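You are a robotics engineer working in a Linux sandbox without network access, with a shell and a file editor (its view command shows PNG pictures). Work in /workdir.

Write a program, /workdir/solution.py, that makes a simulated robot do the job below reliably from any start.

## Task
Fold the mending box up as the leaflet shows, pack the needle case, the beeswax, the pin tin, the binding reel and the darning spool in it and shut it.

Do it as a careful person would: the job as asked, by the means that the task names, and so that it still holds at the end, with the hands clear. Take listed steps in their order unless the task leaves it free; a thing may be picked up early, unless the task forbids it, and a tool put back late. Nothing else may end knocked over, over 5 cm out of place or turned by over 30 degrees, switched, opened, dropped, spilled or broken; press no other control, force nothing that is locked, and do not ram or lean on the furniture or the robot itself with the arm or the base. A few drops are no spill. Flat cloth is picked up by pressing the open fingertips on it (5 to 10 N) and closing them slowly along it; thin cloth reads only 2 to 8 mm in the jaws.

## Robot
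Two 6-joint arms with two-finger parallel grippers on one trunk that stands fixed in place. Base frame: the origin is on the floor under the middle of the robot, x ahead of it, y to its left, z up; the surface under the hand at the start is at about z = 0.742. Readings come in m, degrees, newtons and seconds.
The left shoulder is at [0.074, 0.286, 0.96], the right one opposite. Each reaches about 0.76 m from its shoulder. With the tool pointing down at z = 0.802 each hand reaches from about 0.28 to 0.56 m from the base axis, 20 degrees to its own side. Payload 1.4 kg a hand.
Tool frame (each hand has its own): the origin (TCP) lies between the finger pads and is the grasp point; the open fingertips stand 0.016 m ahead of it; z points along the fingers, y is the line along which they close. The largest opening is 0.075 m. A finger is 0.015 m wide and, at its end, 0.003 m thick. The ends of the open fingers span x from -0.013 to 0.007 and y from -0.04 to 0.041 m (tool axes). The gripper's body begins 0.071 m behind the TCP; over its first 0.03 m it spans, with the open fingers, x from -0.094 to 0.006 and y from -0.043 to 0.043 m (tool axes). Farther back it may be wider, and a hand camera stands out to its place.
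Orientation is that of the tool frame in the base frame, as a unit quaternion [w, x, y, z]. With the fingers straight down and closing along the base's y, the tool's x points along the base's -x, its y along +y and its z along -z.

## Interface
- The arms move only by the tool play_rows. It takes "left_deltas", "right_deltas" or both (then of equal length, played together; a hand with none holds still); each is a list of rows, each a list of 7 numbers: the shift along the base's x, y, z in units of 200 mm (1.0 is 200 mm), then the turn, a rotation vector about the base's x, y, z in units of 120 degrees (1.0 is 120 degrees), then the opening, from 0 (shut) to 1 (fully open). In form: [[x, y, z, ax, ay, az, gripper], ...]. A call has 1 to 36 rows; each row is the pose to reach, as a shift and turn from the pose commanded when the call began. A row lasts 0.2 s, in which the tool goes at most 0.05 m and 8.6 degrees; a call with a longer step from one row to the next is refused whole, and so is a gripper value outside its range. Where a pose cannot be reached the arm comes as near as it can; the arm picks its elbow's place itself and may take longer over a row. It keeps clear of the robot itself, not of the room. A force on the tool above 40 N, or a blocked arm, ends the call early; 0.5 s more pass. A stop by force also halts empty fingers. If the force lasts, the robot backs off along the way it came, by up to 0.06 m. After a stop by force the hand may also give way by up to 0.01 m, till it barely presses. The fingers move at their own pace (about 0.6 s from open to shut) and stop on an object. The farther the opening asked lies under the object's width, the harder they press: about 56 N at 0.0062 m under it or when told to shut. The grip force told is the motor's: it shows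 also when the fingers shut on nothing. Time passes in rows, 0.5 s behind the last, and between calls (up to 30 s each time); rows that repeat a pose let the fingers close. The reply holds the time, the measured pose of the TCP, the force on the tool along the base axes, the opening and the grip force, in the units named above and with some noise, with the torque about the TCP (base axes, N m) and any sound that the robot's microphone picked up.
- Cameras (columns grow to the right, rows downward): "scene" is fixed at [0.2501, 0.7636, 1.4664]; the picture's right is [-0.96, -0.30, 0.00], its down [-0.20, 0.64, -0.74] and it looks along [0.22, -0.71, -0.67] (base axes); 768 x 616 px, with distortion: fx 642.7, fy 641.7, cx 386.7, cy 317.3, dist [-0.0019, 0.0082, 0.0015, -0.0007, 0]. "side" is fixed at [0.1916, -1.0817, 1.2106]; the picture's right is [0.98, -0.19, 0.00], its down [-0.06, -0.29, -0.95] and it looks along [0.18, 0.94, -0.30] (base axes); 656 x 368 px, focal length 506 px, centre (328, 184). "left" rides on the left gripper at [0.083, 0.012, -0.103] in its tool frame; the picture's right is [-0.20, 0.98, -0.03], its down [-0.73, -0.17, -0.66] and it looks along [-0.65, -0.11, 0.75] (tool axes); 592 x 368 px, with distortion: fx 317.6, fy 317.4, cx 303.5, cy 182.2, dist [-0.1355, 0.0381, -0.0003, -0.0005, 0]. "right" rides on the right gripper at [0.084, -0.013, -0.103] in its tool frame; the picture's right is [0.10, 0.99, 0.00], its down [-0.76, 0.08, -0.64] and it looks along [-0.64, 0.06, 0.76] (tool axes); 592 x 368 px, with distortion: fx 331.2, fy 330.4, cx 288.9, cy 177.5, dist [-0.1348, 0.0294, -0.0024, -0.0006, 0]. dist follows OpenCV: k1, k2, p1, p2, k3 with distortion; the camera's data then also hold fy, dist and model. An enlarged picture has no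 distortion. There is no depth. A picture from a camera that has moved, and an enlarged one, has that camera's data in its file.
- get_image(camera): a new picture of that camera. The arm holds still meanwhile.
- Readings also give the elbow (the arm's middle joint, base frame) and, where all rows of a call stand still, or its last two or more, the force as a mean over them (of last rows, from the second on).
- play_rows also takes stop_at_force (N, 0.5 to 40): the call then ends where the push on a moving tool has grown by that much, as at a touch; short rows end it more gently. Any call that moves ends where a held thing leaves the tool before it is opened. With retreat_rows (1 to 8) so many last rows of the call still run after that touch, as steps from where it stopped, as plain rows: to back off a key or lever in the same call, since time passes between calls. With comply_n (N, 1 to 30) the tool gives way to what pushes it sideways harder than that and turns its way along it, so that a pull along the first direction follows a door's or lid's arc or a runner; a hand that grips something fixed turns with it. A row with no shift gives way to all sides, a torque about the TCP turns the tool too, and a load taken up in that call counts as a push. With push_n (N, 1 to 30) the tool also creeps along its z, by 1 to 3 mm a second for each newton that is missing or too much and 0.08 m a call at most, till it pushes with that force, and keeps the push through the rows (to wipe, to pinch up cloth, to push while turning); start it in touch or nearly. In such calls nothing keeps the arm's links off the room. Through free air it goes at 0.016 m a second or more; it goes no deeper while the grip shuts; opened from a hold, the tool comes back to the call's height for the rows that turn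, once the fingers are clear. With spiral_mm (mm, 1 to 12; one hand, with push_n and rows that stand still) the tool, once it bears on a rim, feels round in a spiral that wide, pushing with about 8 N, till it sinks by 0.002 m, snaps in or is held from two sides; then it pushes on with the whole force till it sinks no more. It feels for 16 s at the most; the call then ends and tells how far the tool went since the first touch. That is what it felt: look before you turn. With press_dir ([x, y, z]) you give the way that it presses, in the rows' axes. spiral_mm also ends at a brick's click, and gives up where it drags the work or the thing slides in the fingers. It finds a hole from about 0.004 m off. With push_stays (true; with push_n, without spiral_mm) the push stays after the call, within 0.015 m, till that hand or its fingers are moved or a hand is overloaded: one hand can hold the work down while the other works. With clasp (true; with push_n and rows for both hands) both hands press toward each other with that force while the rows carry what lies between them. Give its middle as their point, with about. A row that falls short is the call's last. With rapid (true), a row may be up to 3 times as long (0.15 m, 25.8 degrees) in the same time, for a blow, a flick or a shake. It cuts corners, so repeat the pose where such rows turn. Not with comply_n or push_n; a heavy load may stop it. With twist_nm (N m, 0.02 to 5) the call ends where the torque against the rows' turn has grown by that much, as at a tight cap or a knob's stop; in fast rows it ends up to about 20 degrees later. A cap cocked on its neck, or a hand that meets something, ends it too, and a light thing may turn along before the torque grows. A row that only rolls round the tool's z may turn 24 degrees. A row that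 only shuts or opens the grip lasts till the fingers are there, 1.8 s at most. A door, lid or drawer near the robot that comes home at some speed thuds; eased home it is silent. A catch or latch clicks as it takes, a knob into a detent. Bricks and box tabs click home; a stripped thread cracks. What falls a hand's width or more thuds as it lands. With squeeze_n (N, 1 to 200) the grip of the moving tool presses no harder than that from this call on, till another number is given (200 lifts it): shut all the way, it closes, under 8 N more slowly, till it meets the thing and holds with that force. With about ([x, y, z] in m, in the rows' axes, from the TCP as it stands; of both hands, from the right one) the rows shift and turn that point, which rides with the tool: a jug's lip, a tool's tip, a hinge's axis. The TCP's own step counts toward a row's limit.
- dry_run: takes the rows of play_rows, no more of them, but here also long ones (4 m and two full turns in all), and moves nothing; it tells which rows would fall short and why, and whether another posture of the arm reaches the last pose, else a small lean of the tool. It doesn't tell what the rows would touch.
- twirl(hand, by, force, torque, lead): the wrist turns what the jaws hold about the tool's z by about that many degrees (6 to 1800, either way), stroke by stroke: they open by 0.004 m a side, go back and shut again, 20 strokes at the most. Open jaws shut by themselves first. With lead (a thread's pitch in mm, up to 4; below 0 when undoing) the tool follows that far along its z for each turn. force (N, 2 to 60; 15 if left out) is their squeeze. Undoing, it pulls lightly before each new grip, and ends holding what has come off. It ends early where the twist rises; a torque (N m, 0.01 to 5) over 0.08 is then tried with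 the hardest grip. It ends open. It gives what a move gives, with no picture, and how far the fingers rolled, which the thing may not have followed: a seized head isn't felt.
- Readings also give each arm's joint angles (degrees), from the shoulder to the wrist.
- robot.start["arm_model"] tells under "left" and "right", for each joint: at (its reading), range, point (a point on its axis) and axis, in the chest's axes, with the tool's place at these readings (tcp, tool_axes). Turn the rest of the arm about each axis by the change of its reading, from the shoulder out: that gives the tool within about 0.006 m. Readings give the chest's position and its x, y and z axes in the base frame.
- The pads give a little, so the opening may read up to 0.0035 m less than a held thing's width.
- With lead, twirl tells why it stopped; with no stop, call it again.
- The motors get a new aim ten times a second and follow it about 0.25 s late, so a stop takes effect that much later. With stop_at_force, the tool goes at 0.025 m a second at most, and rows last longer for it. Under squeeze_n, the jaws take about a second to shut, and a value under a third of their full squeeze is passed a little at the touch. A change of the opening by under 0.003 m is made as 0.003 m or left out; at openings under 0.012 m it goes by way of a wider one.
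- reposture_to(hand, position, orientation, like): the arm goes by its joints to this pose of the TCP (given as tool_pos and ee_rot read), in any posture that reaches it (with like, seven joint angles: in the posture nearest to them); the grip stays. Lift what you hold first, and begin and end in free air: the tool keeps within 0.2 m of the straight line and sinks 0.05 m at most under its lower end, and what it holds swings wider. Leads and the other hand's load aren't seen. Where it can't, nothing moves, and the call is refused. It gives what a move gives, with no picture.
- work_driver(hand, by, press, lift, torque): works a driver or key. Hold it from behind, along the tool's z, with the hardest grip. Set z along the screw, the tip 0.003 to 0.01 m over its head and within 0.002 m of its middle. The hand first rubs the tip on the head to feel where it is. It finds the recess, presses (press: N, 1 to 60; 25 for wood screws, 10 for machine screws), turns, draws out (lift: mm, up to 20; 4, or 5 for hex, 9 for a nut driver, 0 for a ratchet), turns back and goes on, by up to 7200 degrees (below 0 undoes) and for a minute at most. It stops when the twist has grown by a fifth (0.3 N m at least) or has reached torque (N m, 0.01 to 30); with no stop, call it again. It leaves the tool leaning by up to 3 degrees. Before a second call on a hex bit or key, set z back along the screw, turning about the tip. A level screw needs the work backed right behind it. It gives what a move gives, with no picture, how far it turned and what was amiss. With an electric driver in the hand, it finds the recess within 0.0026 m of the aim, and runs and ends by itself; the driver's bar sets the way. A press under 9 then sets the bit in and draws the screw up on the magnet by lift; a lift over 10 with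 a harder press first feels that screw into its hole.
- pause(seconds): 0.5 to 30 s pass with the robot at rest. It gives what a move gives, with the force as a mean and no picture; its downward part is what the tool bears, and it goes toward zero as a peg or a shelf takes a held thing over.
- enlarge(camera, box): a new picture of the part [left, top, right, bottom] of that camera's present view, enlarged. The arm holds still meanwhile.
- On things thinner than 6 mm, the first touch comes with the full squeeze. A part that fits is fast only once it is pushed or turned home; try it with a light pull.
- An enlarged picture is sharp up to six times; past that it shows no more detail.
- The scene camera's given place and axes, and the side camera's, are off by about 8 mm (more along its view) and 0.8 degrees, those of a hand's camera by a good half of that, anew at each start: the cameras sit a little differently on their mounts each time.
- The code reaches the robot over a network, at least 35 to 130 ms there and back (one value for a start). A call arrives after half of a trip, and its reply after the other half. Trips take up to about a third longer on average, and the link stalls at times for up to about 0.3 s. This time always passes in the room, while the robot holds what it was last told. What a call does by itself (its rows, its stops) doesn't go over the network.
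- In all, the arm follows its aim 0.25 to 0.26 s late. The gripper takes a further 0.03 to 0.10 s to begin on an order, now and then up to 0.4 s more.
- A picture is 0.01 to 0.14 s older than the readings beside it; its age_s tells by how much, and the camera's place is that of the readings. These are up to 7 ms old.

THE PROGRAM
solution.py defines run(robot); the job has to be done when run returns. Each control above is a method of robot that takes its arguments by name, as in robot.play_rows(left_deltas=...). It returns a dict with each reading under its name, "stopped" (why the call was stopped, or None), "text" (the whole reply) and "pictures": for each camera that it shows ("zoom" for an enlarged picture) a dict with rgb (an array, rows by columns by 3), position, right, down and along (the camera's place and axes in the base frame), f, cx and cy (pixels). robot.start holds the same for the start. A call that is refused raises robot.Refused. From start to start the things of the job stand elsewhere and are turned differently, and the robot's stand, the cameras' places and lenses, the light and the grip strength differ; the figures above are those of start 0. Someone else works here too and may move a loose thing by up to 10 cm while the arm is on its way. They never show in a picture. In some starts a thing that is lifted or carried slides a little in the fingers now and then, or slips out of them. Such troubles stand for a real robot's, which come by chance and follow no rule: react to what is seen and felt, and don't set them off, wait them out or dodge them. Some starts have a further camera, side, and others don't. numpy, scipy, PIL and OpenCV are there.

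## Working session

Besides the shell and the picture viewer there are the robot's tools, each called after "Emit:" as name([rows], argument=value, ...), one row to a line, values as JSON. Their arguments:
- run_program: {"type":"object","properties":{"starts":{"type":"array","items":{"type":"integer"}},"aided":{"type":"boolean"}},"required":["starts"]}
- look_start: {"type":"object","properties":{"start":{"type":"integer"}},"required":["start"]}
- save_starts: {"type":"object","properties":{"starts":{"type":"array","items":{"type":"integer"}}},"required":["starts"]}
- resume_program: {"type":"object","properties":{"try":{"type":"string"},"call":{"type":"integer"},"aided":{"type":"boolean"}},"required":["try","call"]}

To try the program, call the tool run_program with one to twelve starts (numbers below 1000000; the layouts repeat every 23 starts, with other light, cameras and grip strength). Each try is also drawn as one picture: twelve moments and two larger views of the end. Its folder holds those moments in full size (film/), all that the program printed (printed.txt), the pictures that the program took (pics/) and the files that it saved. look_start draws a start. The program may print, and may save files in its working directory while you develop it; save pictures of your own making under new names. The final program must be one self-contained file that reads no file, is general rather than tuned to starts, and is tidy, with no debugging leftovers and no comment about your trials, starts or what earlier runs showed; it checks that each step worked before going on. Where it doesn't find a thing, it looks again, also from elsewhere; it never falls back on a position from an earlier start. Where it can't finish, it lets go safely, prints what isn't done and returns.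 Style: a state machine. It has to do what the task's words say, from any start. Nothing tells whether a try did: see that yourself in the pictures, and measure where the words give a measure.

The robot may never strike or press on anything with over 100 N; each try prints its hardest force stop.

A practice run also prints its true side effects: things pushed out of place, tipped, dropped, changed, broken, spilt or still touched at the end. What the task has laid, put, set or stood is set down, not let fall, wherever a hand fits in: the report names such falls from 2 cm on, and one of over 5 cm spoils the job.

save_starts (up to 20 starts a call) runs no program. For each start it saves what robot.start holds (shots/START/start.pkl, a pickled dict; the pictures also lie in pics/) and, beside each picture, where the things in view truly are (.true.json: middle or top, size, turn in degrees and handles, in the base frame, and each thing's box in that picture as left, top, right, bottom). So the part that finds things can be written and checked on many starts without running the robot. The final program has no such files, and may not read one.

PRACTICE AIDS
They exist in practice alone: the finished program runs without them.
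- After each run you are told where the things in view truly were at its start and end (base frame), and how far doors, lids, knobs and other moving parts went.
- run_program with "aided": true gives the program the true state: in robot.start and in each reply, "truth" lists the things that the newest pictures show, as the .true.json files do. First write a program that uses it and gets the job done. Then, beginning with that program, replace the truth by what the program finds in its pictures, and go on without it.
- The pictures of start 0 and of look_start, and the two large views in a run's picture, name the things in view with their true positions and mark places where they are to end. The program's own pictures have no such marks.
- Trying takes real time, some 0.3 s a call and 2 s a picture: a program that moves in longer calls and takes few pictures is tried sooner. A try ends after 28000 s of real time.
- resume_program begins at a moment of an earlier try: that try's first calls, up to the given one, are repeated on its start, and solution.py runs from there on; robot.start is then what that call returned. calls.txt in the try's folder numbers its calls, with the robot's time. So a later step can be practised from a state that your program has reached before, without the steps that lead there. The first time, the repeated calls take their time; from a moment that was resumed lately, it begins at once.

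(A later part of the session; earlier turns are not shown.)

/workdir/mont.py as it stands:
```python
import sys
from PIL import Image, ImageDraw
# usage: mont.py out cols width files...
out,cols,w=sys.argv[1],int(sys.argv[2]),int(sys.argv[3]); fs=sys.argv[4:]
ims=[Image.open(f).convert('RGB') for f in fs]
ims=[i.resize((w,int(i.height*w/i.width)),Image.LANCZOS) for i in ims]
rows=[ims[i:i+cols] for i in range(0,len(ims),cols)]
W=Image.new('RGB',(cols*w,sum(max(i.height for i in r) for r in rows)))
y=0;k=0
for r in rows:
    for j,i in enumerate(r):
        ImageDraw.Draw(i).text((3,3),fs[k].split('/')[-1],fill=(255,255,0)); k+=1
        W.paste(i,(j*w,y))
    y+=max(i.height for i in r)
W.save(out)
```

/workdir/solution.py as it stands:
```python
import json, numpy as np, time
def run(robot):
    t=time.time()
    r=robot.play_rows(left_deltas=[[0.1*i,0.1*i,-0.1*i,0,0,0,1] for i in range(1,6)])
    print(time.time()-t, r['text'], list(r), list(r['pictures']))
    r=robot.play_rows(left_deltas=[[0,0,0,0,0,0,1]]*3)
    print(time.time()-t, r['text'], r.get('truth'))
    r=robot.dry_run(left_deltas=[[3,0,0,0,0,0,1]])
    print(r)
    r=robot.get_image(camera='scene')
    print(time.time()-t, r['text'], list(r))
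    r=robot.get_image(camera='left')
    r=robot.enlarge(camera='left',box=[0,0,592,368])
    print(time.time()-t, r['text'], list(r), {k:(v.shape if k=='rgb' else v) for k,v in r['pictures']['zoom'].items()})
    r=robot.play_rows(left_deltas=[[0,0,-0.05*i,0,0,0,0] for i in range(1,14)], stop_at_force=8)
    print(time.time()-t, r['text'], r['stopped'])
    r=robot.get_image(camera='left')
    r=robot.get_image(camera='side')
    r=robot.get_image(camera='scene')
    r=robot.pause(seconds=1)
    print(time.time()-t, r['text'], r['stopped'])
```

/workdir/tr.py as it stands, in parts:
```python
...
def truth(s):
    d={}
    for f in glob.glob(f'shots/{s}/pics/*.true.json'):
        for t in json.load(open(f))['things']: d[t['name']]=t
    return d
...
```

View /workdir/runs/004_start12/film.png

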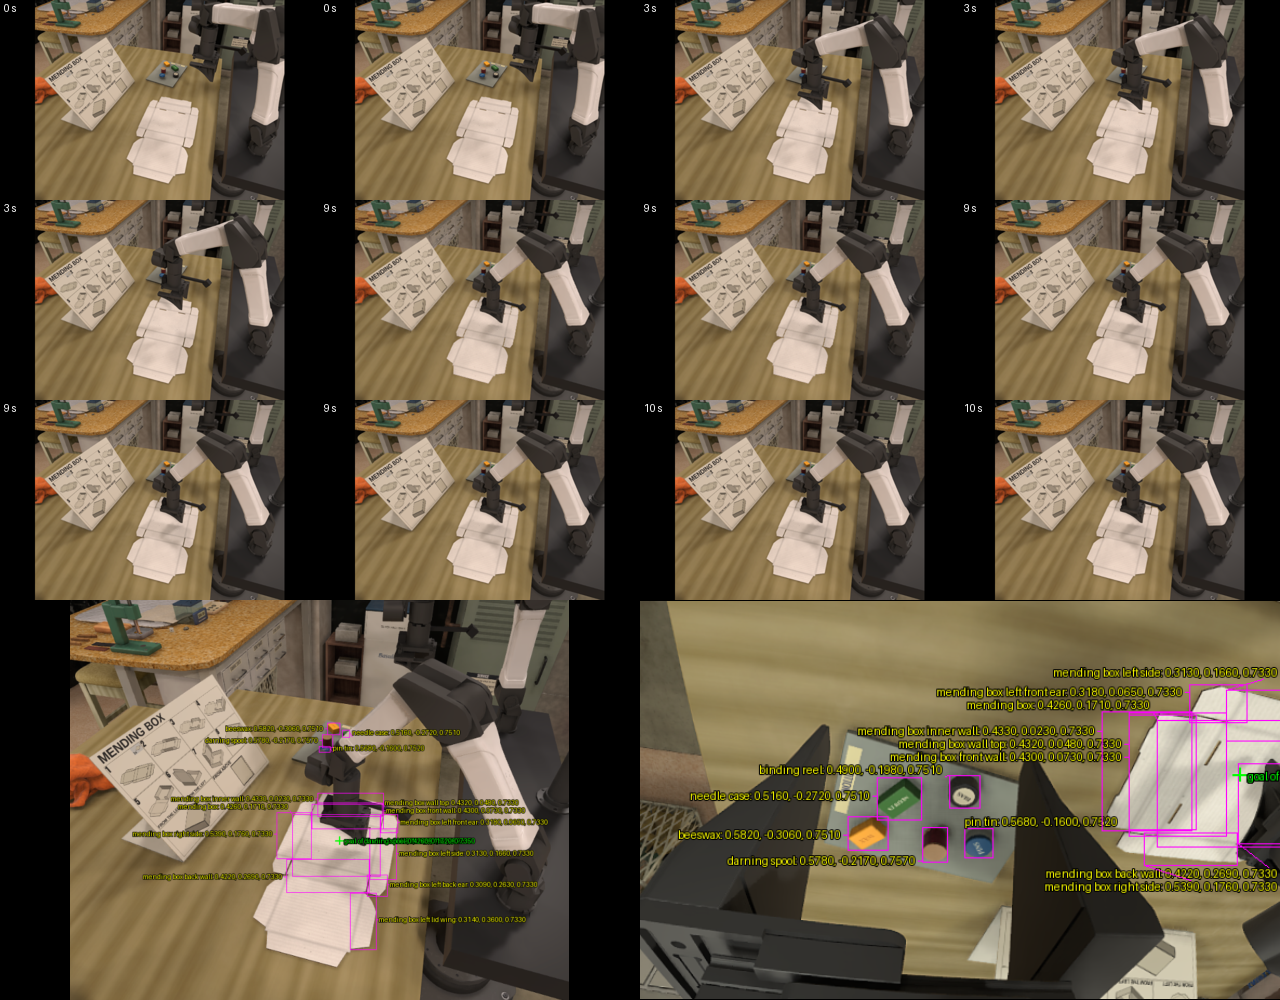

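```bash
mkdir -p /workdir/src && cd /workdir && cat > src/base.py <<'E'
import math
import numpy as np
import cv2
from scipy.spatial.transform import Rotation as Rot

DEG = math.pi / 180
UP = np.array([0.0, 0.0, 1.0])


def vec(*a):
    return np.array(a, float)


def unit(v):
    v = np.asarray(v, float)
    return v / np.linalg.norm(v)


def rot(v):
    """Rotation matrix of a rotation vector."""
    return cv2.Rodrigues(np.asarray(v, float))[0]


def rotvec(R):
    return Rot.from_matrix(R).as_rotvec()


def pose(R=None, p=(0, 0, 0)):
    T = np.eye(4)
    if R is not None:
        T[:3, :3] = R
    T[:3, 3] = p
    return T


def inv(T):
    return pose(T[:3, :3].T, -T[:3, :3].T @ T[:3, 3])


def apply(T, P):
    return np.asarray(P, float) @ T[:3, :3].T + T[:3, 3]


def turn_about(point, axis, angle):
    R = rot(np.asarray(axis, float) * angle)
    return pose(R, point - R @ point)


def blend(A, B, t):
    return pose(rot(rotvec(B[:3, :3] @ A[:3, :3].T) * t) @ A[:3, :3], A[:3, 3] + t * (B[:3, 3] - A[:3, 3]))


def apart(A, B):
    """Distance and angle between two poses."""
    return np.linalg.norm(A[:3, 3] - B[:3, 3]), np.linalg.norm(rotvec(B[:3, :3] @ A[:3, :3].T))


def shifted(T, d):
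    return pose(T[:3, :3], T[:3, 3] + np.asarray(d, float))


class Kinematics:
    """One arm's six joints, from robot.start['arm_model']."""
    USED = [0, 1, 3, 4, 5, 6]

    def __init__(self, model, chest):
        self.at = np.array(model['at'])[self.USED] * DEG
        self.range = np.array(model['range'])[self.USED] * DEG
        self.point = np.array(model['point'])[self.USED] + chest
        self.axis = np.array([unit(model['axis'][i]) for i in self.USED])
        self.tool = pose(Rot.from_matrix(np.array(model['tool_axes']).T).as_matrix(), np.array(model['tcp']) + chest)

    def chain(self, q):
        """Tool pose, and a point and the axis of each joint."""
        T, points, axes = np.eye(4), [], []
        for p, a, d in zip(self.point, self.axis, q - self.at):
            points.append(apply(T, p))
            axes.append(T[:3, :3] @ a)
            T = T @ turn_about(p, a, d)
        return T @ self.tool, np.array(points), np.array(axes)

    def solve(self, goal, q):
        """Joint angles for a tool pose, near q, and whether they reach it."""
        q = q.copy()
        for _ in range(40):
            T, points, axes = self.chain(q)
            e = np.r_[goal[:3, 3] - T[:3, 3], 0.2 * rotvec(goal[:3, :3] @ T[:3, :3].T)]
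            if np.linalg.norm(e) < 2e-5:
                return q, True
            J = np.vstack([np.cross(axes, T[:3, 3] - points).T, 0.2 * axes.T])
            dq = J.T @ np.linalg.solve(J @ J.T + 1e-5 * np.eye(6), e)
            q = np.clip(q + dq * min(1.0, 0.4 / np.abs(dq).max()), self.range[:, 0], self.range[:, 1])
        return q, False
E
cat > src/arm0.py <<'E'

class Arm0:
    def __init__(s, robot, side):
        s.robot, s.side = robot, side
        st = robot.start
        s.kin = Kinematics(st['arm_model'][side], np.array(st['chest position'])) if 'arm_model' in st else None
        s.read(st); s.cmd = s.T.copy(); s.grip = min(1, s.width / 0.075)
    def read(s, r):
        k = s.side
        if k + '_tool_pos' not in r: return
        w, x, y, z = r[k + '_ee_rot']
        s.T = pose(Rot.from_quat([x, y, z, w]).as_matrix(), r[k + '_tool_pos'])
        s.q = np.array(r[k + '_joint angles'])[Kinematics.USED] * DEG
        s.force = np.array(r.get(k + '_mean force', r[k + '_contact_force'])); s.width = r[k + '_grip_width']
    def go(s, T, grip=None, step=0.03, ang=7, hold=0, **kw):
        if grip is not None: s.grip = grip
        d, a = apart(s.cmd, T)
        n = max(1, int(np.ceil(max(d / step, a / DEG / ang))))
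        P = [blend(s.cmd, T, (i + 1) / n) for i in range(n)] + [T] * hold
        for i in range(0, len(P), 36):
            rows = [[*((B[:3, 3] - s.cmd[:3, 3]) / 0.2).tolist(), *(rotvec(B[:3, :3] @ s.cmd[:3, :3].T) / DEG / 120).tolist(), s.grip] for B in P[i:i + 36]]
            r = s.robot.play_rows(**{s.side + '_deltas': rows}, **kw)
            s.cmd = P[i:i + 36][-1]; s.read(r)
            if r['stopped']: print('STOPPED', r['text']); break
        return r

def frame_zx(z, x):
    z = unit(z); x = unit(np.asarray(x, float) - z * (z @ np.asarray(x, float)))
    return np.column_stack([x, np.cross(z, x), z])

def proj0(c, P):
    d = np.asarray(P) - c['position']
    return np.array([c['cx'] + c['f'] * (d @ c['right']) / (d @ c['along']), c['cy'] + c['f'] * (d @ c['down']) / (d @ c['along'])])

def zoom_at(robot, cam, P, half):
    c = robot.start['pictures'][cam]; u = proj0(c, P); h = half * c['f'] / ((np.asarray(P) - c['position']) @ c['along'])
    H, W = c['rgb'].shape[:2]
    return robot.enlarge(camera=cam, box=[int(max(0, u[0] - h * W / H)), int(max(0, u[1] - h)), int(min(W, u[0] + h * W / H)), int(min(H, u[1] + h))])
E
cat > src/e.py <<'E'

def run(robot):
    L = Arm0(robot, 'left')
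    c = robot.start['pictures']['scene']
    p = vec(0.42, 0.2, 0.86)
    v = unit(p - c['position'])
    dn = unit(-UP - v * (v @ -UP)); sd = np.cross(v, dn)
    if sd[0] > 0: sd = -sd
    Rs = [frame_zx(dn, sd), frame_zx(-sd, -v), frame_zx(dn, v)]
    for R in Rs:
        T = pose(R, p)
        q, ok = L.kin.solve(T, L.q); print(ok, q / DEG)
        for g in (1, 0):
            L.go(T, g, hold=4); print(apart(L.T, T))
            zoom_at(robot, 'scene', apply(T, [-0.02, 0, -0.05]), 0.11)
            if R is Rs[0]: robot.get_image(camera='left')
E
cat src/base.py src/arm0.py src/e.py > solution.py
```

```text
(no output)
```

Emit:
run_program(starts=[1])

```text
start 1: the program ran to its end; ended at 15 s after 14 calls; force stops 0; side effects: none; picture: runs/005_start1/film.png
truly, at the start (base frame, m): mending box middle [0.425, 0.214, 0.738], turned -47.0 degrees; needle case middle [0.459, -0.127, 0.755], turned -149.0 degrees; mending box inside top [0.427, 0.215, 0.739], turned -47.0 degrees; beeswax middle [0.55, -0.17, 0.756], turned -160.0 degrees; pin tin middle [0.466, -0.257, 0.757], turned -167.0 degrees; binding reel middle [0.387, -0.276, 0.755], turned -175.0 degrees; darning spool middle [0.426, -0.221, 0.759], turned -54.0 degrees; mending box inner wall middle [0.317, 0.113, 0.738], turned to 0.0 degrees (shut 90.0, open 0.0); notions board middle [0.459, -0.215, 0.741], turned 142.0 degrees; mending box wall top middle [0.335, 0.13, 0.738], turned to -0.0 degrees (shut 90.0, open 0.0); mending box front wall middle [0.353, 0.147, 0.738], turned to -0.0 degrees (shut 90.0, open 0.0); mending box left front ear middle [0.275, 0.228, 0.738], turned to -0.0 degrees (shut 90.0, open 0.0); mending box right front ear middle [0.429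, 0.063, 0.738], turned to -0.0 degrees (shut 90.0, open 0.0); mending box left side middle [0.348, 0.297, 0.738], turned to 0.0 degrees (shut 90.0, open 0.0); mending box right side middle [0.502, 0.131, 0.738], turned to 0.0 degrees (shut 90.0, open 0.0); mending box back wall middle [0.497, 0.281, 0.738], turned to -0.0 degrees (shut 90.0, open 0.0)
truly, at the end (base frame, m): mending box middle [0.425, 0.214, 0.738], turned -47.0 degrees; needle case middle [0.459, -0.127, 0.755], turned -149.0 degrees; mending box inside top [0.427, 0.215, 0.739], turned -47.0 degrees; beeswax middle [0.55, -0.17, 0.756], turned -160.0 degrees; pin tin middle [0.466, -0.257, 0.757], turned -167.0 degrees; binding reel middle [0.387, -0.276, 0.755], turned -175.0 degrees; darning spool middle [0.426, -0.221, 0.759], turned -54.0 degrees; mending box front wall middle [0.353, 0.147, 0.738], turned to -0.0 degrees (shut 90.0, open 0.0); mending box right side middle [0.502, 0.131, 0.738], turned to 0.0 degrees (shut 90.0, open 0.0); mending box back wall middle [0.497, 0.281, 0.738], turned to -0.0 degrees (shut 90.0, open 0.0); mending box wall top middle [0.335, 0.13, 0.738], turned to -0.0 degrees (shut 90.0, open 0.0); mending box left side middle [0.348, 0.297, 0.738], turned to 0.0 degrees (shut 90.0, open 0.0); mending box right front ear middle [0.429, 0.063, 0.738], turned to -0.0 degrees (shut 90.0, open 0.0); mending box inner wall middle [0.317, 0.113, 0.738], turned to 0.0 degrees (shut 90.0, open 0.0); mending box right back ear middle [0.574, 0.197, 0.738], turned to 0.0 degrees (shut 90.0, open 0.0); mending box left front ear middle [0.275, 0.228, 0.738], turned to -0.0 degrees (shut 90.0, open 0.0)
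truly, parts that move: mending box inner wall turns from 90 (shut) to 0 (open) degrees: 0 at the start, 0 to 0 on the way, 0 at the end; mending box wall top turns from 90 (shut) to 0 (open) degrees: -0 at the start, -0 to -0 on the way, -0 at the end; mending box front wall turns from 90 (shut) to 0 (open) degrees: -0 at the start, -0 to -0 on the way, -0 at the end; mending box left front ear turns from 90 (shut) to 0 (open) degrees: -0 at the start, -0 to -0 on the way, -0 at the end; mending box right front ear turns from 90 (shut) to 0 (open) degrees: -0 at the start, -0 to -0 on the way, -0 at the end; mending box left side turns from 90 (shut) to 0 (open) degrees: 0 at the start, 0 to 0 on the way, 0 at the end; mending box right side turns from 90 (shut) to 0 (open) degrees: 0 at the start, 0 to 0 on the way, 0 at the end; mending box back wall turns from 90 (shut) to 0 (open) degrees: -0 at the start, -0 to -0 on the way, -0 at the end
False [ 24.31527525  57.10532606  56.18893622  88.         119.51060757
  40.5901772 ]
(np.float64(0.003977436360270218), np.float64(0.013922220835284316))
(np.float64(0.005228766584960529), np.float64(0.007773091218597637))
False [  39.66070645   63.96434025  154.00404993  -88.          141.85429866
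 -118.        ]
(np.float64(0.0040137264480779), np.float64(0.3556733612942943))
(np.float64(0.002338803112705321), np.float64(0.3562787430357149))
False [ 23.61830495  40.57596177  79.75994281  82.17220072 119.77857575
 118.        ]
(np.float64(0.003710795063055905), np.float64(2.9573273553882093))
(np.float64(0.00410852771683482), np.float64(2.957762272419795))
```

```bash
cd /workdir && ls runs/005_start1/pics/*.png; python3 mont.py pics/m.png 3 660 runs/005_start1/pics/*zoom.png  runs/005_start1/pics/00[1-9]*left.png
```

```text
runs/005_start1/pics/000_left.png
runs/005_start1/pics/000_right.png
runs/005_start1/pics/000_scene.png
runs/005_start1/pics/000_side.png
runs/005_start1/pics/002_zoom.png
runs/005_start1/pics/003_left.png
runs/005_start1/pics/006_zoom.png
runs/005_start1/pics/007_left.png
runs/005_start1/pics/009_zoom.png
runs/005_start1/pics/012_zoom.png
runs/005_start1/pics/014_zoom.png
runs/005_start1/pics/016_zoom.png
```

View /workdir/pics/m.png

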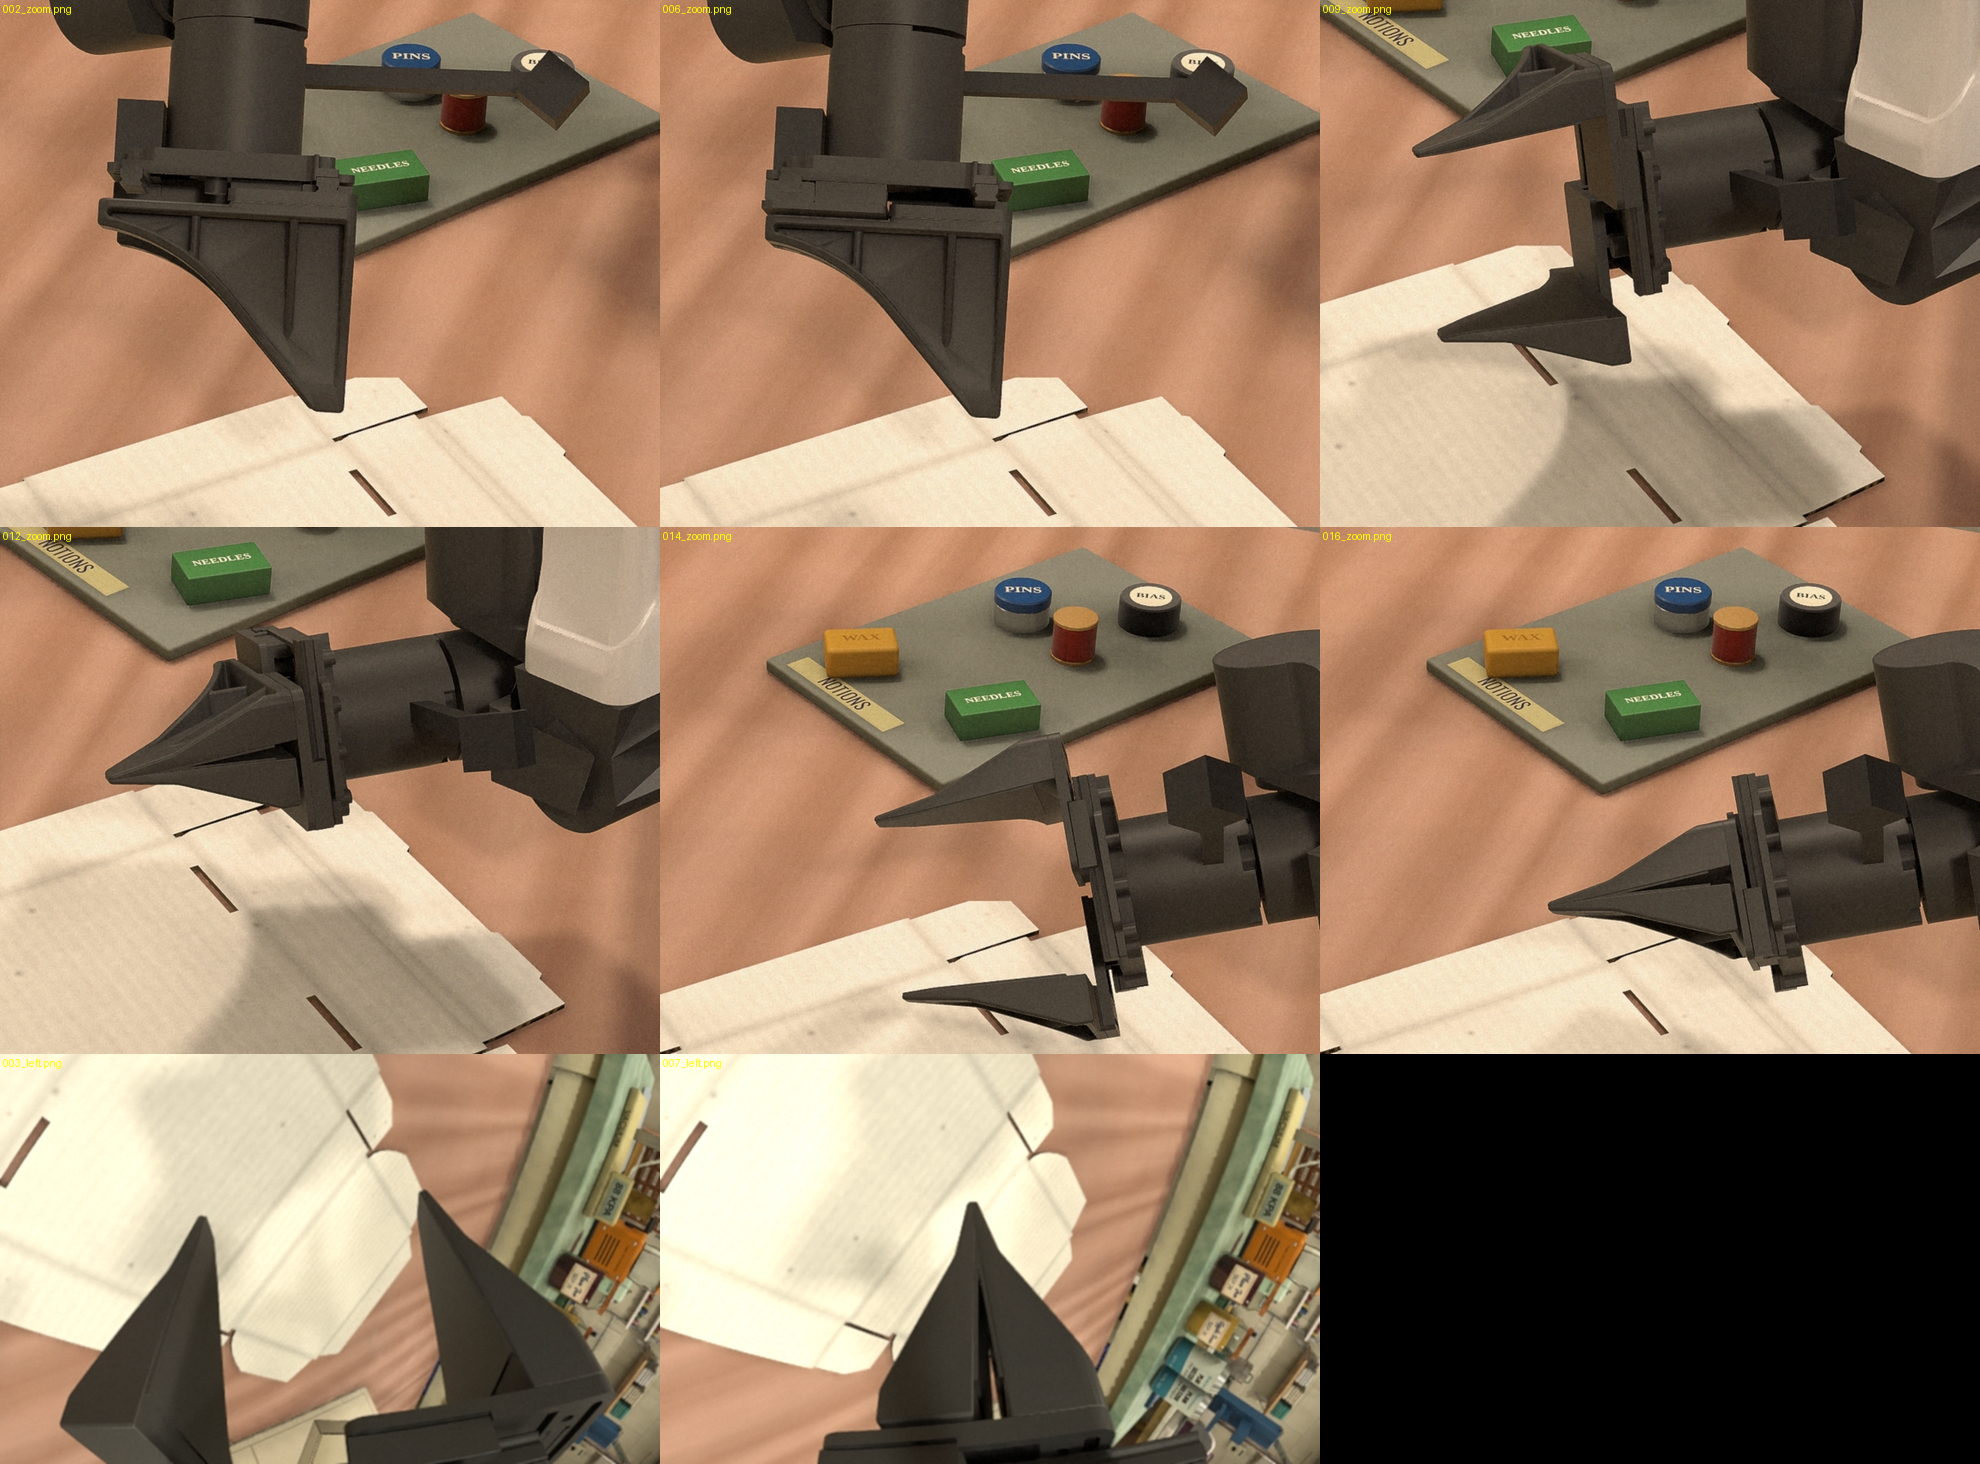

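```bash
cd /workdir && cat > rect.py <<'E'
import json,numpy as np,cv2
from tr import truth
# precise hinge distances (yaw independent)
acc={}
for s in range(23):
    d=truth(s); b=np.array(d['mending box']['centre'])
    P=[];Q=[]
    nom={'front wall':(0,-98),'inner wall':(0,-148),'wall top':(0,-123),'back wall':(0,98),'left side':(-113,0),'right side':(113,0),'lid':(0,191)}
    for n,v in nom.items():
        if 'mending box '+n in d: P.append(v);Q.append((np.array(d['mending box '+n]['centre'])-b)[:2]*1000)
    P=np.array(P+[(0,0)]);Q=np.array(Q+[(0,0)])
    Pc=P-P.mean(0);Qc=Q-Q.mean(0)
    a=np.arctan2((Pc[:,0]*Qc[:,1]-Pc[:,1]*Qc[:,0]).sum(),(Pc*Qc).sum())
    R=np.array([[np.cos(a),np.sin(a)],[-np.sin(a),np.cos(a)]])
    for n,t in d.items():
        if 'pivot' in t:
            for k in('centre','pivot'): acc.setdefault((n,k),[]).append(np.r_[R@(np.array(t[k])-b)[:2],t[k][2]-b[2]]*1000)
    acc.setdefault(('th',''),[]).append(np.diff(d['mending box']['foot_top_z'])*1000)
for k in sorted(acc): print(k,len(acc[k]),np.mean(acc[k],0).round(2),np.std(acc[k],0).round(2))
for n in ['needle case','beeswax','pin tin','binding reel','darning spool','notions board']:
    A=np.array([truth(s)[n]['size'] for s in range(23) if n in truth(s)]);print(n,A.min(0),A.max(0),set(truth(s)[n]['tilt'] for s in range(23) if n in truth(s)))
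    A=np.array([truth(s)[n]['centre'] for s in range(23) if n in truth(s)]);print('   ',A.min(0),A.max(0), np.hypot(A[:,0]-.06,A[:,1]+.3).max())
c=json.load(open('runs/003_start3/pics/006_zoom.json')); im=cv2.imread('runs/003_start3/pics/006_zoom.png')
S=3.5
Y,X=np.meshgrid(np.arange(-200,330,1/S),np.arange(-160,160,1/S))
a=np.radians(2.1)
P=np.stack([.521+(np.cos(a)*X-np.sin(a)*Y)/1e3,.168+(np.sin(a)*X+np.cos(a)*Y)/1e3,0*X+.7375],-1)-c['position']
u=c['cx']+c['f']*(P@c['right'])/(P@c['along']);v=c['cy']+c['f']*(P@c['down'])/(P@c['along'])
o=cv2.remap(im,u.astype('f4'),v.astype('f4'),cv2.INTER_CUBIC)
cv2.imwrite('pics/m.png',o)
E
python3 rect.py
```

```text
('mending box back wall', 'centre') 22 [ 0.12 98.25  0.  ] [0.35 0.35 0.  ]
('mending box back wall', 'pivot') 22 [-3.000e-02  7.655e+01  0.000e+00] [0.48 0.43 0.  ]
('mending box front wall', 'centre') 23 [  0.1  -98.25   0.  ] [0.37 0.32 0.  ]
('mending box front wall', 'pivot') 23 [ -0.   -76.53   0.  ] [0.43 0.38 0.  ]
('mending box inner wall', 'centre') 19 [ 1.000e-02 -1.477e+02  0.000e+00] [0.48 0.36 0.  ]
('mending box inner wall', 'pivot') 19 [ 1.2000e-01 -1.2644e+02  0.0000e+00] [0.41 0.31 0.  ]
('mending box left back ear', 'centre') 9 [-112.99   97.52    0.  ] [0.37 0.44 0.  ]
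('mending box left back ear', 'pivot') 9 [-113.95   73.1     0.  ] [0.37 0.32 0.  ]
('mending box left front ear', 'centre') 20 [-112.88 -100.38    0.  ] [0.38 0.45 0.  ]
('mending box left front ear', 'pivot') 20 [-113.58  -73.31    0.  ] [0.37 0.45 0.  ]
('mending box left lid wing', 'centre') 5 [-103.21  193.83    0.  ] [0.51 0.39 0.  ]
('mending box left lid wing', 'pivot') 5 [-87.02 191.24   0.  ] [0.58 0.46 0.  ]
('mending box left side', 'centre') 22 [-1.1315e+02 -9.0000e-02  0.0000e+00] [0.45 0.34 0.  ]
('mending box left side', 'pivot') 22 [-9.148e+01  1.000e-02  0.000e+00] [0.4  0.41 0.  ]
('mending box lid', 'centre') 5 [ -0.25 191.19   0.  ] [0.26 0.33 0.  ]
('mending box lid', 'pivot') 5 [ -0.31 119.65   0.  ] [0.19 0.17 0.  ]
('mending box right back ear', 'centre') 11 [112.94  97.68   0.  ] [0.38 0.43 0.  ]
('mending box right back ear', 'pivot') 11 [113.8   72.89   0.  ] [0.35 0.35 0.  ]
('mending box right front ear', 'centre') 17 [ 113.06 -100.24    0.  ] [0.46 0.32 0.  ]
('mending box right front ear', 'pivot') 17 [113.73 -73.16   0.  ] [0.32 0.42 0.  ]
('mending box right lid wing', 'centre') 1 [103.18 193.36   0.  ] [0. 0. 0.]
('mending box right lid wing', 'pivot') 1 [ 86.6  190.89   0.  ] [0. 0. 0.]
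('mending box right side', 'centre') 18 [ 1.1321e+02 -3.0000e-02  0.0000e+00] [0.41 0.35 0.  ]
('mending box right side', 'pivot') 18 [91.47  0.    0.  ] [0.38 0.33 0.  ]
('mending box wall top', 'centre') 23 [ 8.0000e-02 -1.2321e+02  0.0000e+00] [0.37 0.33 0.  ]
('mending box wall top', 'pivot') 23 [  -0.12 -119.6     0.  ] [0.39 0.33 0.  ]
('th', '') 23 [3.] [0.]
needle case [0.046 0.028 0.017] [0.053 0.032 0.019] {0}
    [ 0.273 -0.272  0.748] [0.606 0.024 0.764] 0.591000846023083
beeswax [0.041 0.026 0.019] [0.047 0.03  0.021] {0}
    [ 0.277 -0.306  0.749] [0.582 0.054 0.764] 0.5631713771135745
pin tin [0.035 0.035 0.02 ] [0.04  0.04  0.023] {0}
    [ 0.328 -0.264  0.749] [0.614 0.056 0.765] 0.5931778822579278
binding reel [0.035 0.035 0.018] [0.041 0.041 0.022] {0}
    [ 0.269 -0.276  0.749] [0.665 0.043 0.765] 0.6125691797666611
darning spool [0.028 0.028 0.028] [0.032 0.032 0.032] {0}
    [ 0.316 -0.221  0.755] [0.608 0.072 0.77 ] 0.5563452165697123
notions board [0.168 0.242 0.008] [0.191 0.28  0.009] {0}
    [ 0.332 -0.228  0.737] [ 0.553 -0.047  0.75 ] 0.4989078071147013
```

View /workdir/pics/m.png

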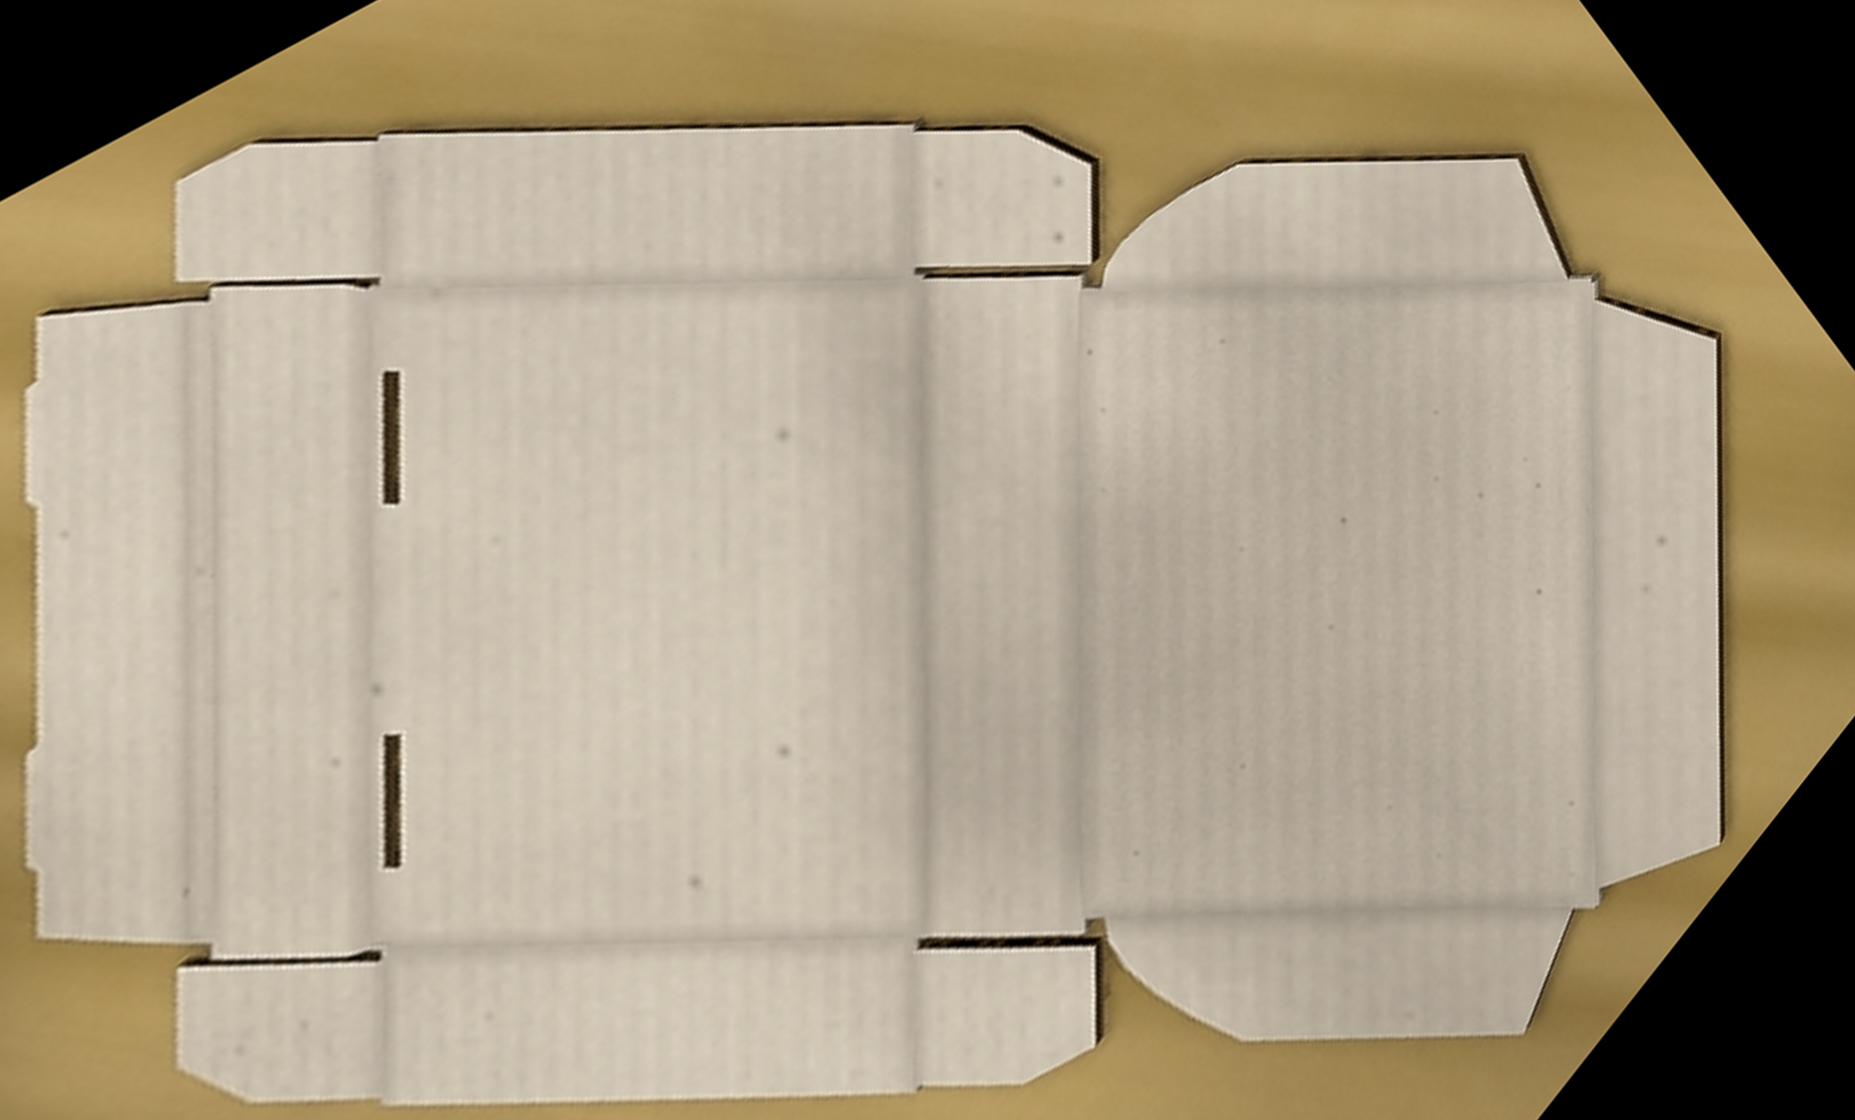

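```bash
cd /workdir && python3 - <<'E'
import numpy as np
from scipy.optimize import least_squares
pr={'sideF':((379,133),(383,1105)),'sideB':((916,124),(917,1091)),'inner':((37,318),(38,936)),'innerroot':((210,300),(212,943)),'fw':((210,286),(212,959)),
'earF1':((379,141),(383,1097)),'earF2':((254,143),(250,1100)),'earF3':((176,182),(180,1067)),'earF4':((177,281),(179,967)),'earF5':((379,278),(381,962)),
'earB1':((916,131),(917,1084)),'earB2':((1020,129),(1024,1083)),'earB3':((1092,162),(1096,1045)),'earB4':((1092,263),(1095,944)),'earB5':((916,267),(918,948)),
'bw':((1082,277),(1085,932)),'lid0':((1082,288),(1085,919)),'wing0':((1102,288),(1105,918)),'wing1':((1107,262),(1111,946)),'wing2':((1122,240),(1126,966)),'wing3':((1150,214),(1154,991)),'wing4':((1190,187),(1192,1016)),'wing5':((1240,163),(1243,1040)),'wing6':((1519,158),(1525,1033)),'wing7':((1568,280),(1572,908)),
'lid1':((1594,280),(1598,907)),'tuck0':((1595,299),(1599,889)),'tuck1':((1716,339),(1720,843)),'slot0':((384,372),(385,867)),'slot1':((400,503),(401,735)),'tab0':((37,379),(38,873)),'tab1':((26,388),(27,864)),'tab2':((26,498),(27,753)),'tab3':((37,507),(38,744))}
def H(p,u): v=np.r_[p,1].reshape(3,3)@[u[0]/1e3,u[1]/1e3,1]; return v[:2]/v[2]*1e3
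def res(p):
    r=[]
    for k,(a,b) in pr.items():
        A,B=H(p,a),H(p,b); r+=[A[0]+B[0],A[1]-B[1]]
        if k=='sideF': r+=[3*(B[0]-A[0]-269.8),3*(A[1]+B[1]+146.2)]
        if k=='sideB': r+=[3*(B[0]-A[0]-269.8),3*(A[1]+B[1]-146.2)]
        if k=='lid1': r+=[3*(A[1]+B[1]-525.4)]
        if k=='fw': r+=[3*(A[1]+B[1]+239.4)]
    return r
s=least_squares(res,[0,.28,-.17,.28,0,-.18,0,0]);print(np.abs(s.fun).max())
for k,(a,b) in pr.items():
    A,B=H(s.x,a),H(s.x,b);print(k,A.round(1),B.round(1))
E
```

```text
1.8421068307833366
sideF [-134.8  -73.6] [134.7 -73.2]
sideB [-135.2   73.7] [134.9  72.9]
inner [ -85.  -166.4] [  85.5 -166.4]
innerroot [ -89.2 -119.6] [  88.7 -119.4]
fw [ -93.1 -119.6] [  93.1 -119.4]
earF1 [-132.6  -73.6] [132.5 -73.2]
earF2 [-132.6 -107.6] [ 132.3 -109.2]
earF3 [-122.1 -128.8] [ 122.6 -128.1]
earF4 [ -94.6 -128.6] [  95.  -128.4]
earF5 [-94.5 -73.7] [ 95.1 -73.6]
earB1 [-133.2   73.7] [133.  73.]
earB2 [-133.4  102.4] [133.5 102.5]
earB3 [-123.8  122.4] [123.4 122.5]
earB4 [-95.5 122.3] [ 95.2 122.3]
earB5 [-95.2  73.5] [95.1 73.4]
bw [-91.6 119.5] [ 91.8 119.5]
lid0 [-88.5 119.5] [ 88.2 119.6]
wing0 [-88.4 125. ] [ 88.  125.1]
wing1 [-95.7 126.4] [ 95.9 126.7]
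wing2 [-101.8  130.6] [101.6 130.9]
wing3 [-109.   138.4] [108.8 138.6]
wing4 [-116.4  149.6] [116.1 149.1]
wing5 [-122.9  163.6] [123.2 163.3]
wing6 [-123.1  241.7] [123.3 242. ]
wing7 [-88.5 255.2] [ 88.5 255.4]
lid1 [-88.4 262.6] [ 88.5 262.7]
tuck0 [-83.  262.8] [ 83.4 263. ]
tuck1 [-71.1 296.9] [ 71.3 297.2]
slot0 [-68.4 -72.4] [ 68.8 -72.5]
slot1 [-32.  -68.2] [ 32.4 -68. ]
tab0 [ -68.2 -166.4] [  68.1 -166.4]
tab1 [ -65.7 -169.4] [  65.6 -169.3]
tab2 [ -35.4 -169.4] [  35.  -169.3]
tab3 [ -32.8 -166.5] [  32.6 -166.3]
```

```bash
cd /workdir
cat >> src/arm0.py <<'E'

def joint_go(A, q, grip=None, hold=2):
    q0, ok = A.kin.solve(A.cmd, A.q)
    if grip is not None: A.grip = grip
    n = 1
    while True:
        P = [A.kin.chain(q0 + (q - q0) * (i + 1) / n)[0] for i in range(n)]
        st = np.array([apart(a, b) for a, b in zip([A.cmd] + P, P)])
        if st[:, 0].max() < 0.04 and st[:, 1].max() < 8 * DEG: break
        n += 1
    P += [P[-1]] * hold
    for i in range(0, len(P), 36):
        rows = [[*((B[:3, 3] - A.cmd[:3, 3]) / 0.2).tolist(), *(rotvec(B[:3, :3] @ A.cmd[:3, :3].T) / DEG / 120).tolist(), A.grip] for B in P[i:i + 36]]
        r = A.robot.play_rows(**{A.side + '_deltas': rows})
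        A.cmd = P[i:i + 36][-1]; A.read(r)
        if r['stopped'] or 'short' in r['text']: print('STOPPED', r['text']); break
    return r
E
cat > src/e.py <<'E'

import pickle
def run(robot):
    rng = np.random.default_rng(0)
    b = [t for t in robot.start['truth'] if t['name'] == 'mending box'][0]
    B = pose(rot(UP * b['yaw'] * DEG), b['centre'])
    arms = [Arm0(robot, 'left'), Arm0(robot, 'right')]
    park = [vec(-50, 0, 100, 75, 90, 0) * DEG, vec(-50, 0, 100, 75, 90, 0) * DEG]
    joint_go(arms[1], park[1])
    log = []
    for A, pk in zip(arms, park):
        Q = []
        while len(Q) < 30:
            q = vec(rng.uniform(-20, 75), rng.uniform(0, 80), rng.uniform(20, 140), rng.uniform(-20, 83), rng.uniform(50, 130), rng.uniform(-110, 110)) * DEG
            T = A.kin.chain(q)[0]
            cam = apply(T, [0.083, 0, -0.103]); ray = T[:3, :3] @ vec(-.5, 0, .86)
            if not (0.05 < T[2, 3] - B[2, 3] < 0.2 and 0.25 < T[0, 3] < 0.56 and T[2, 2] < -0.6 and ray[2] < -0.7 and cam[0] > 0.18): continue
            hit = apply(inv(B), cam + ray * (B[2, 3] - cam[2]) / ray[2])
            if abs(hit[0]) < 0.1 and -0.13 < hit[1] < 0.2: Q.append(q)
        order = [A.q]
        while Q:
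            order.append(Q.pop(int(np.argmin([np.abs(q - order[-1]).max() for q in Q]))))
        for i, q in enumerate(order[1:]):
            for rep in range(3 if i % 8 == 0 else 1):
                if rep: joint_go(A, q + (3 if rep == 1 else -3) * DEG * vec(1, 1, -1, 1, 1, 1), hold=0)
                r = joint_go(A, q, grip=0.0 if i % 5 == 4 else 1.0)
                goal = A.cmd.copy(); es = [(A.T[:3, 3] - goal[:3, 3]) * 1000]; dq = (A.q - q) / DEG; f = A.force
                if i % 4 == 1:
                    for _ in range(3):
                        r = A.go(shifted(A.cmd, goal[:3, 3] - A.T[:3, 3]), hold=1); es.append((A.T[:3, 3] - goal[:3, 3]) * 1000)
                pic = robot.get_image(camera=A.side)['pictures'][A.side]
                print(A.side, i, dq.round(1), f.round(1), np.round(es, 1).tolist())
                log.append(dict(side=A.side, i=i, rep=rep, q=A.q, T=A.T, cmd=A.cmd, pic=pic))
        joint_go(A, pk)
    sc = robot.get_image(camera='scene')
    pickle.dump((robot.start, log, sc), open('cal.pkl', 'wb'))
E
cat src/base.py src/arm0.py src/e.py > solution.py
```

```text
(no output)
```

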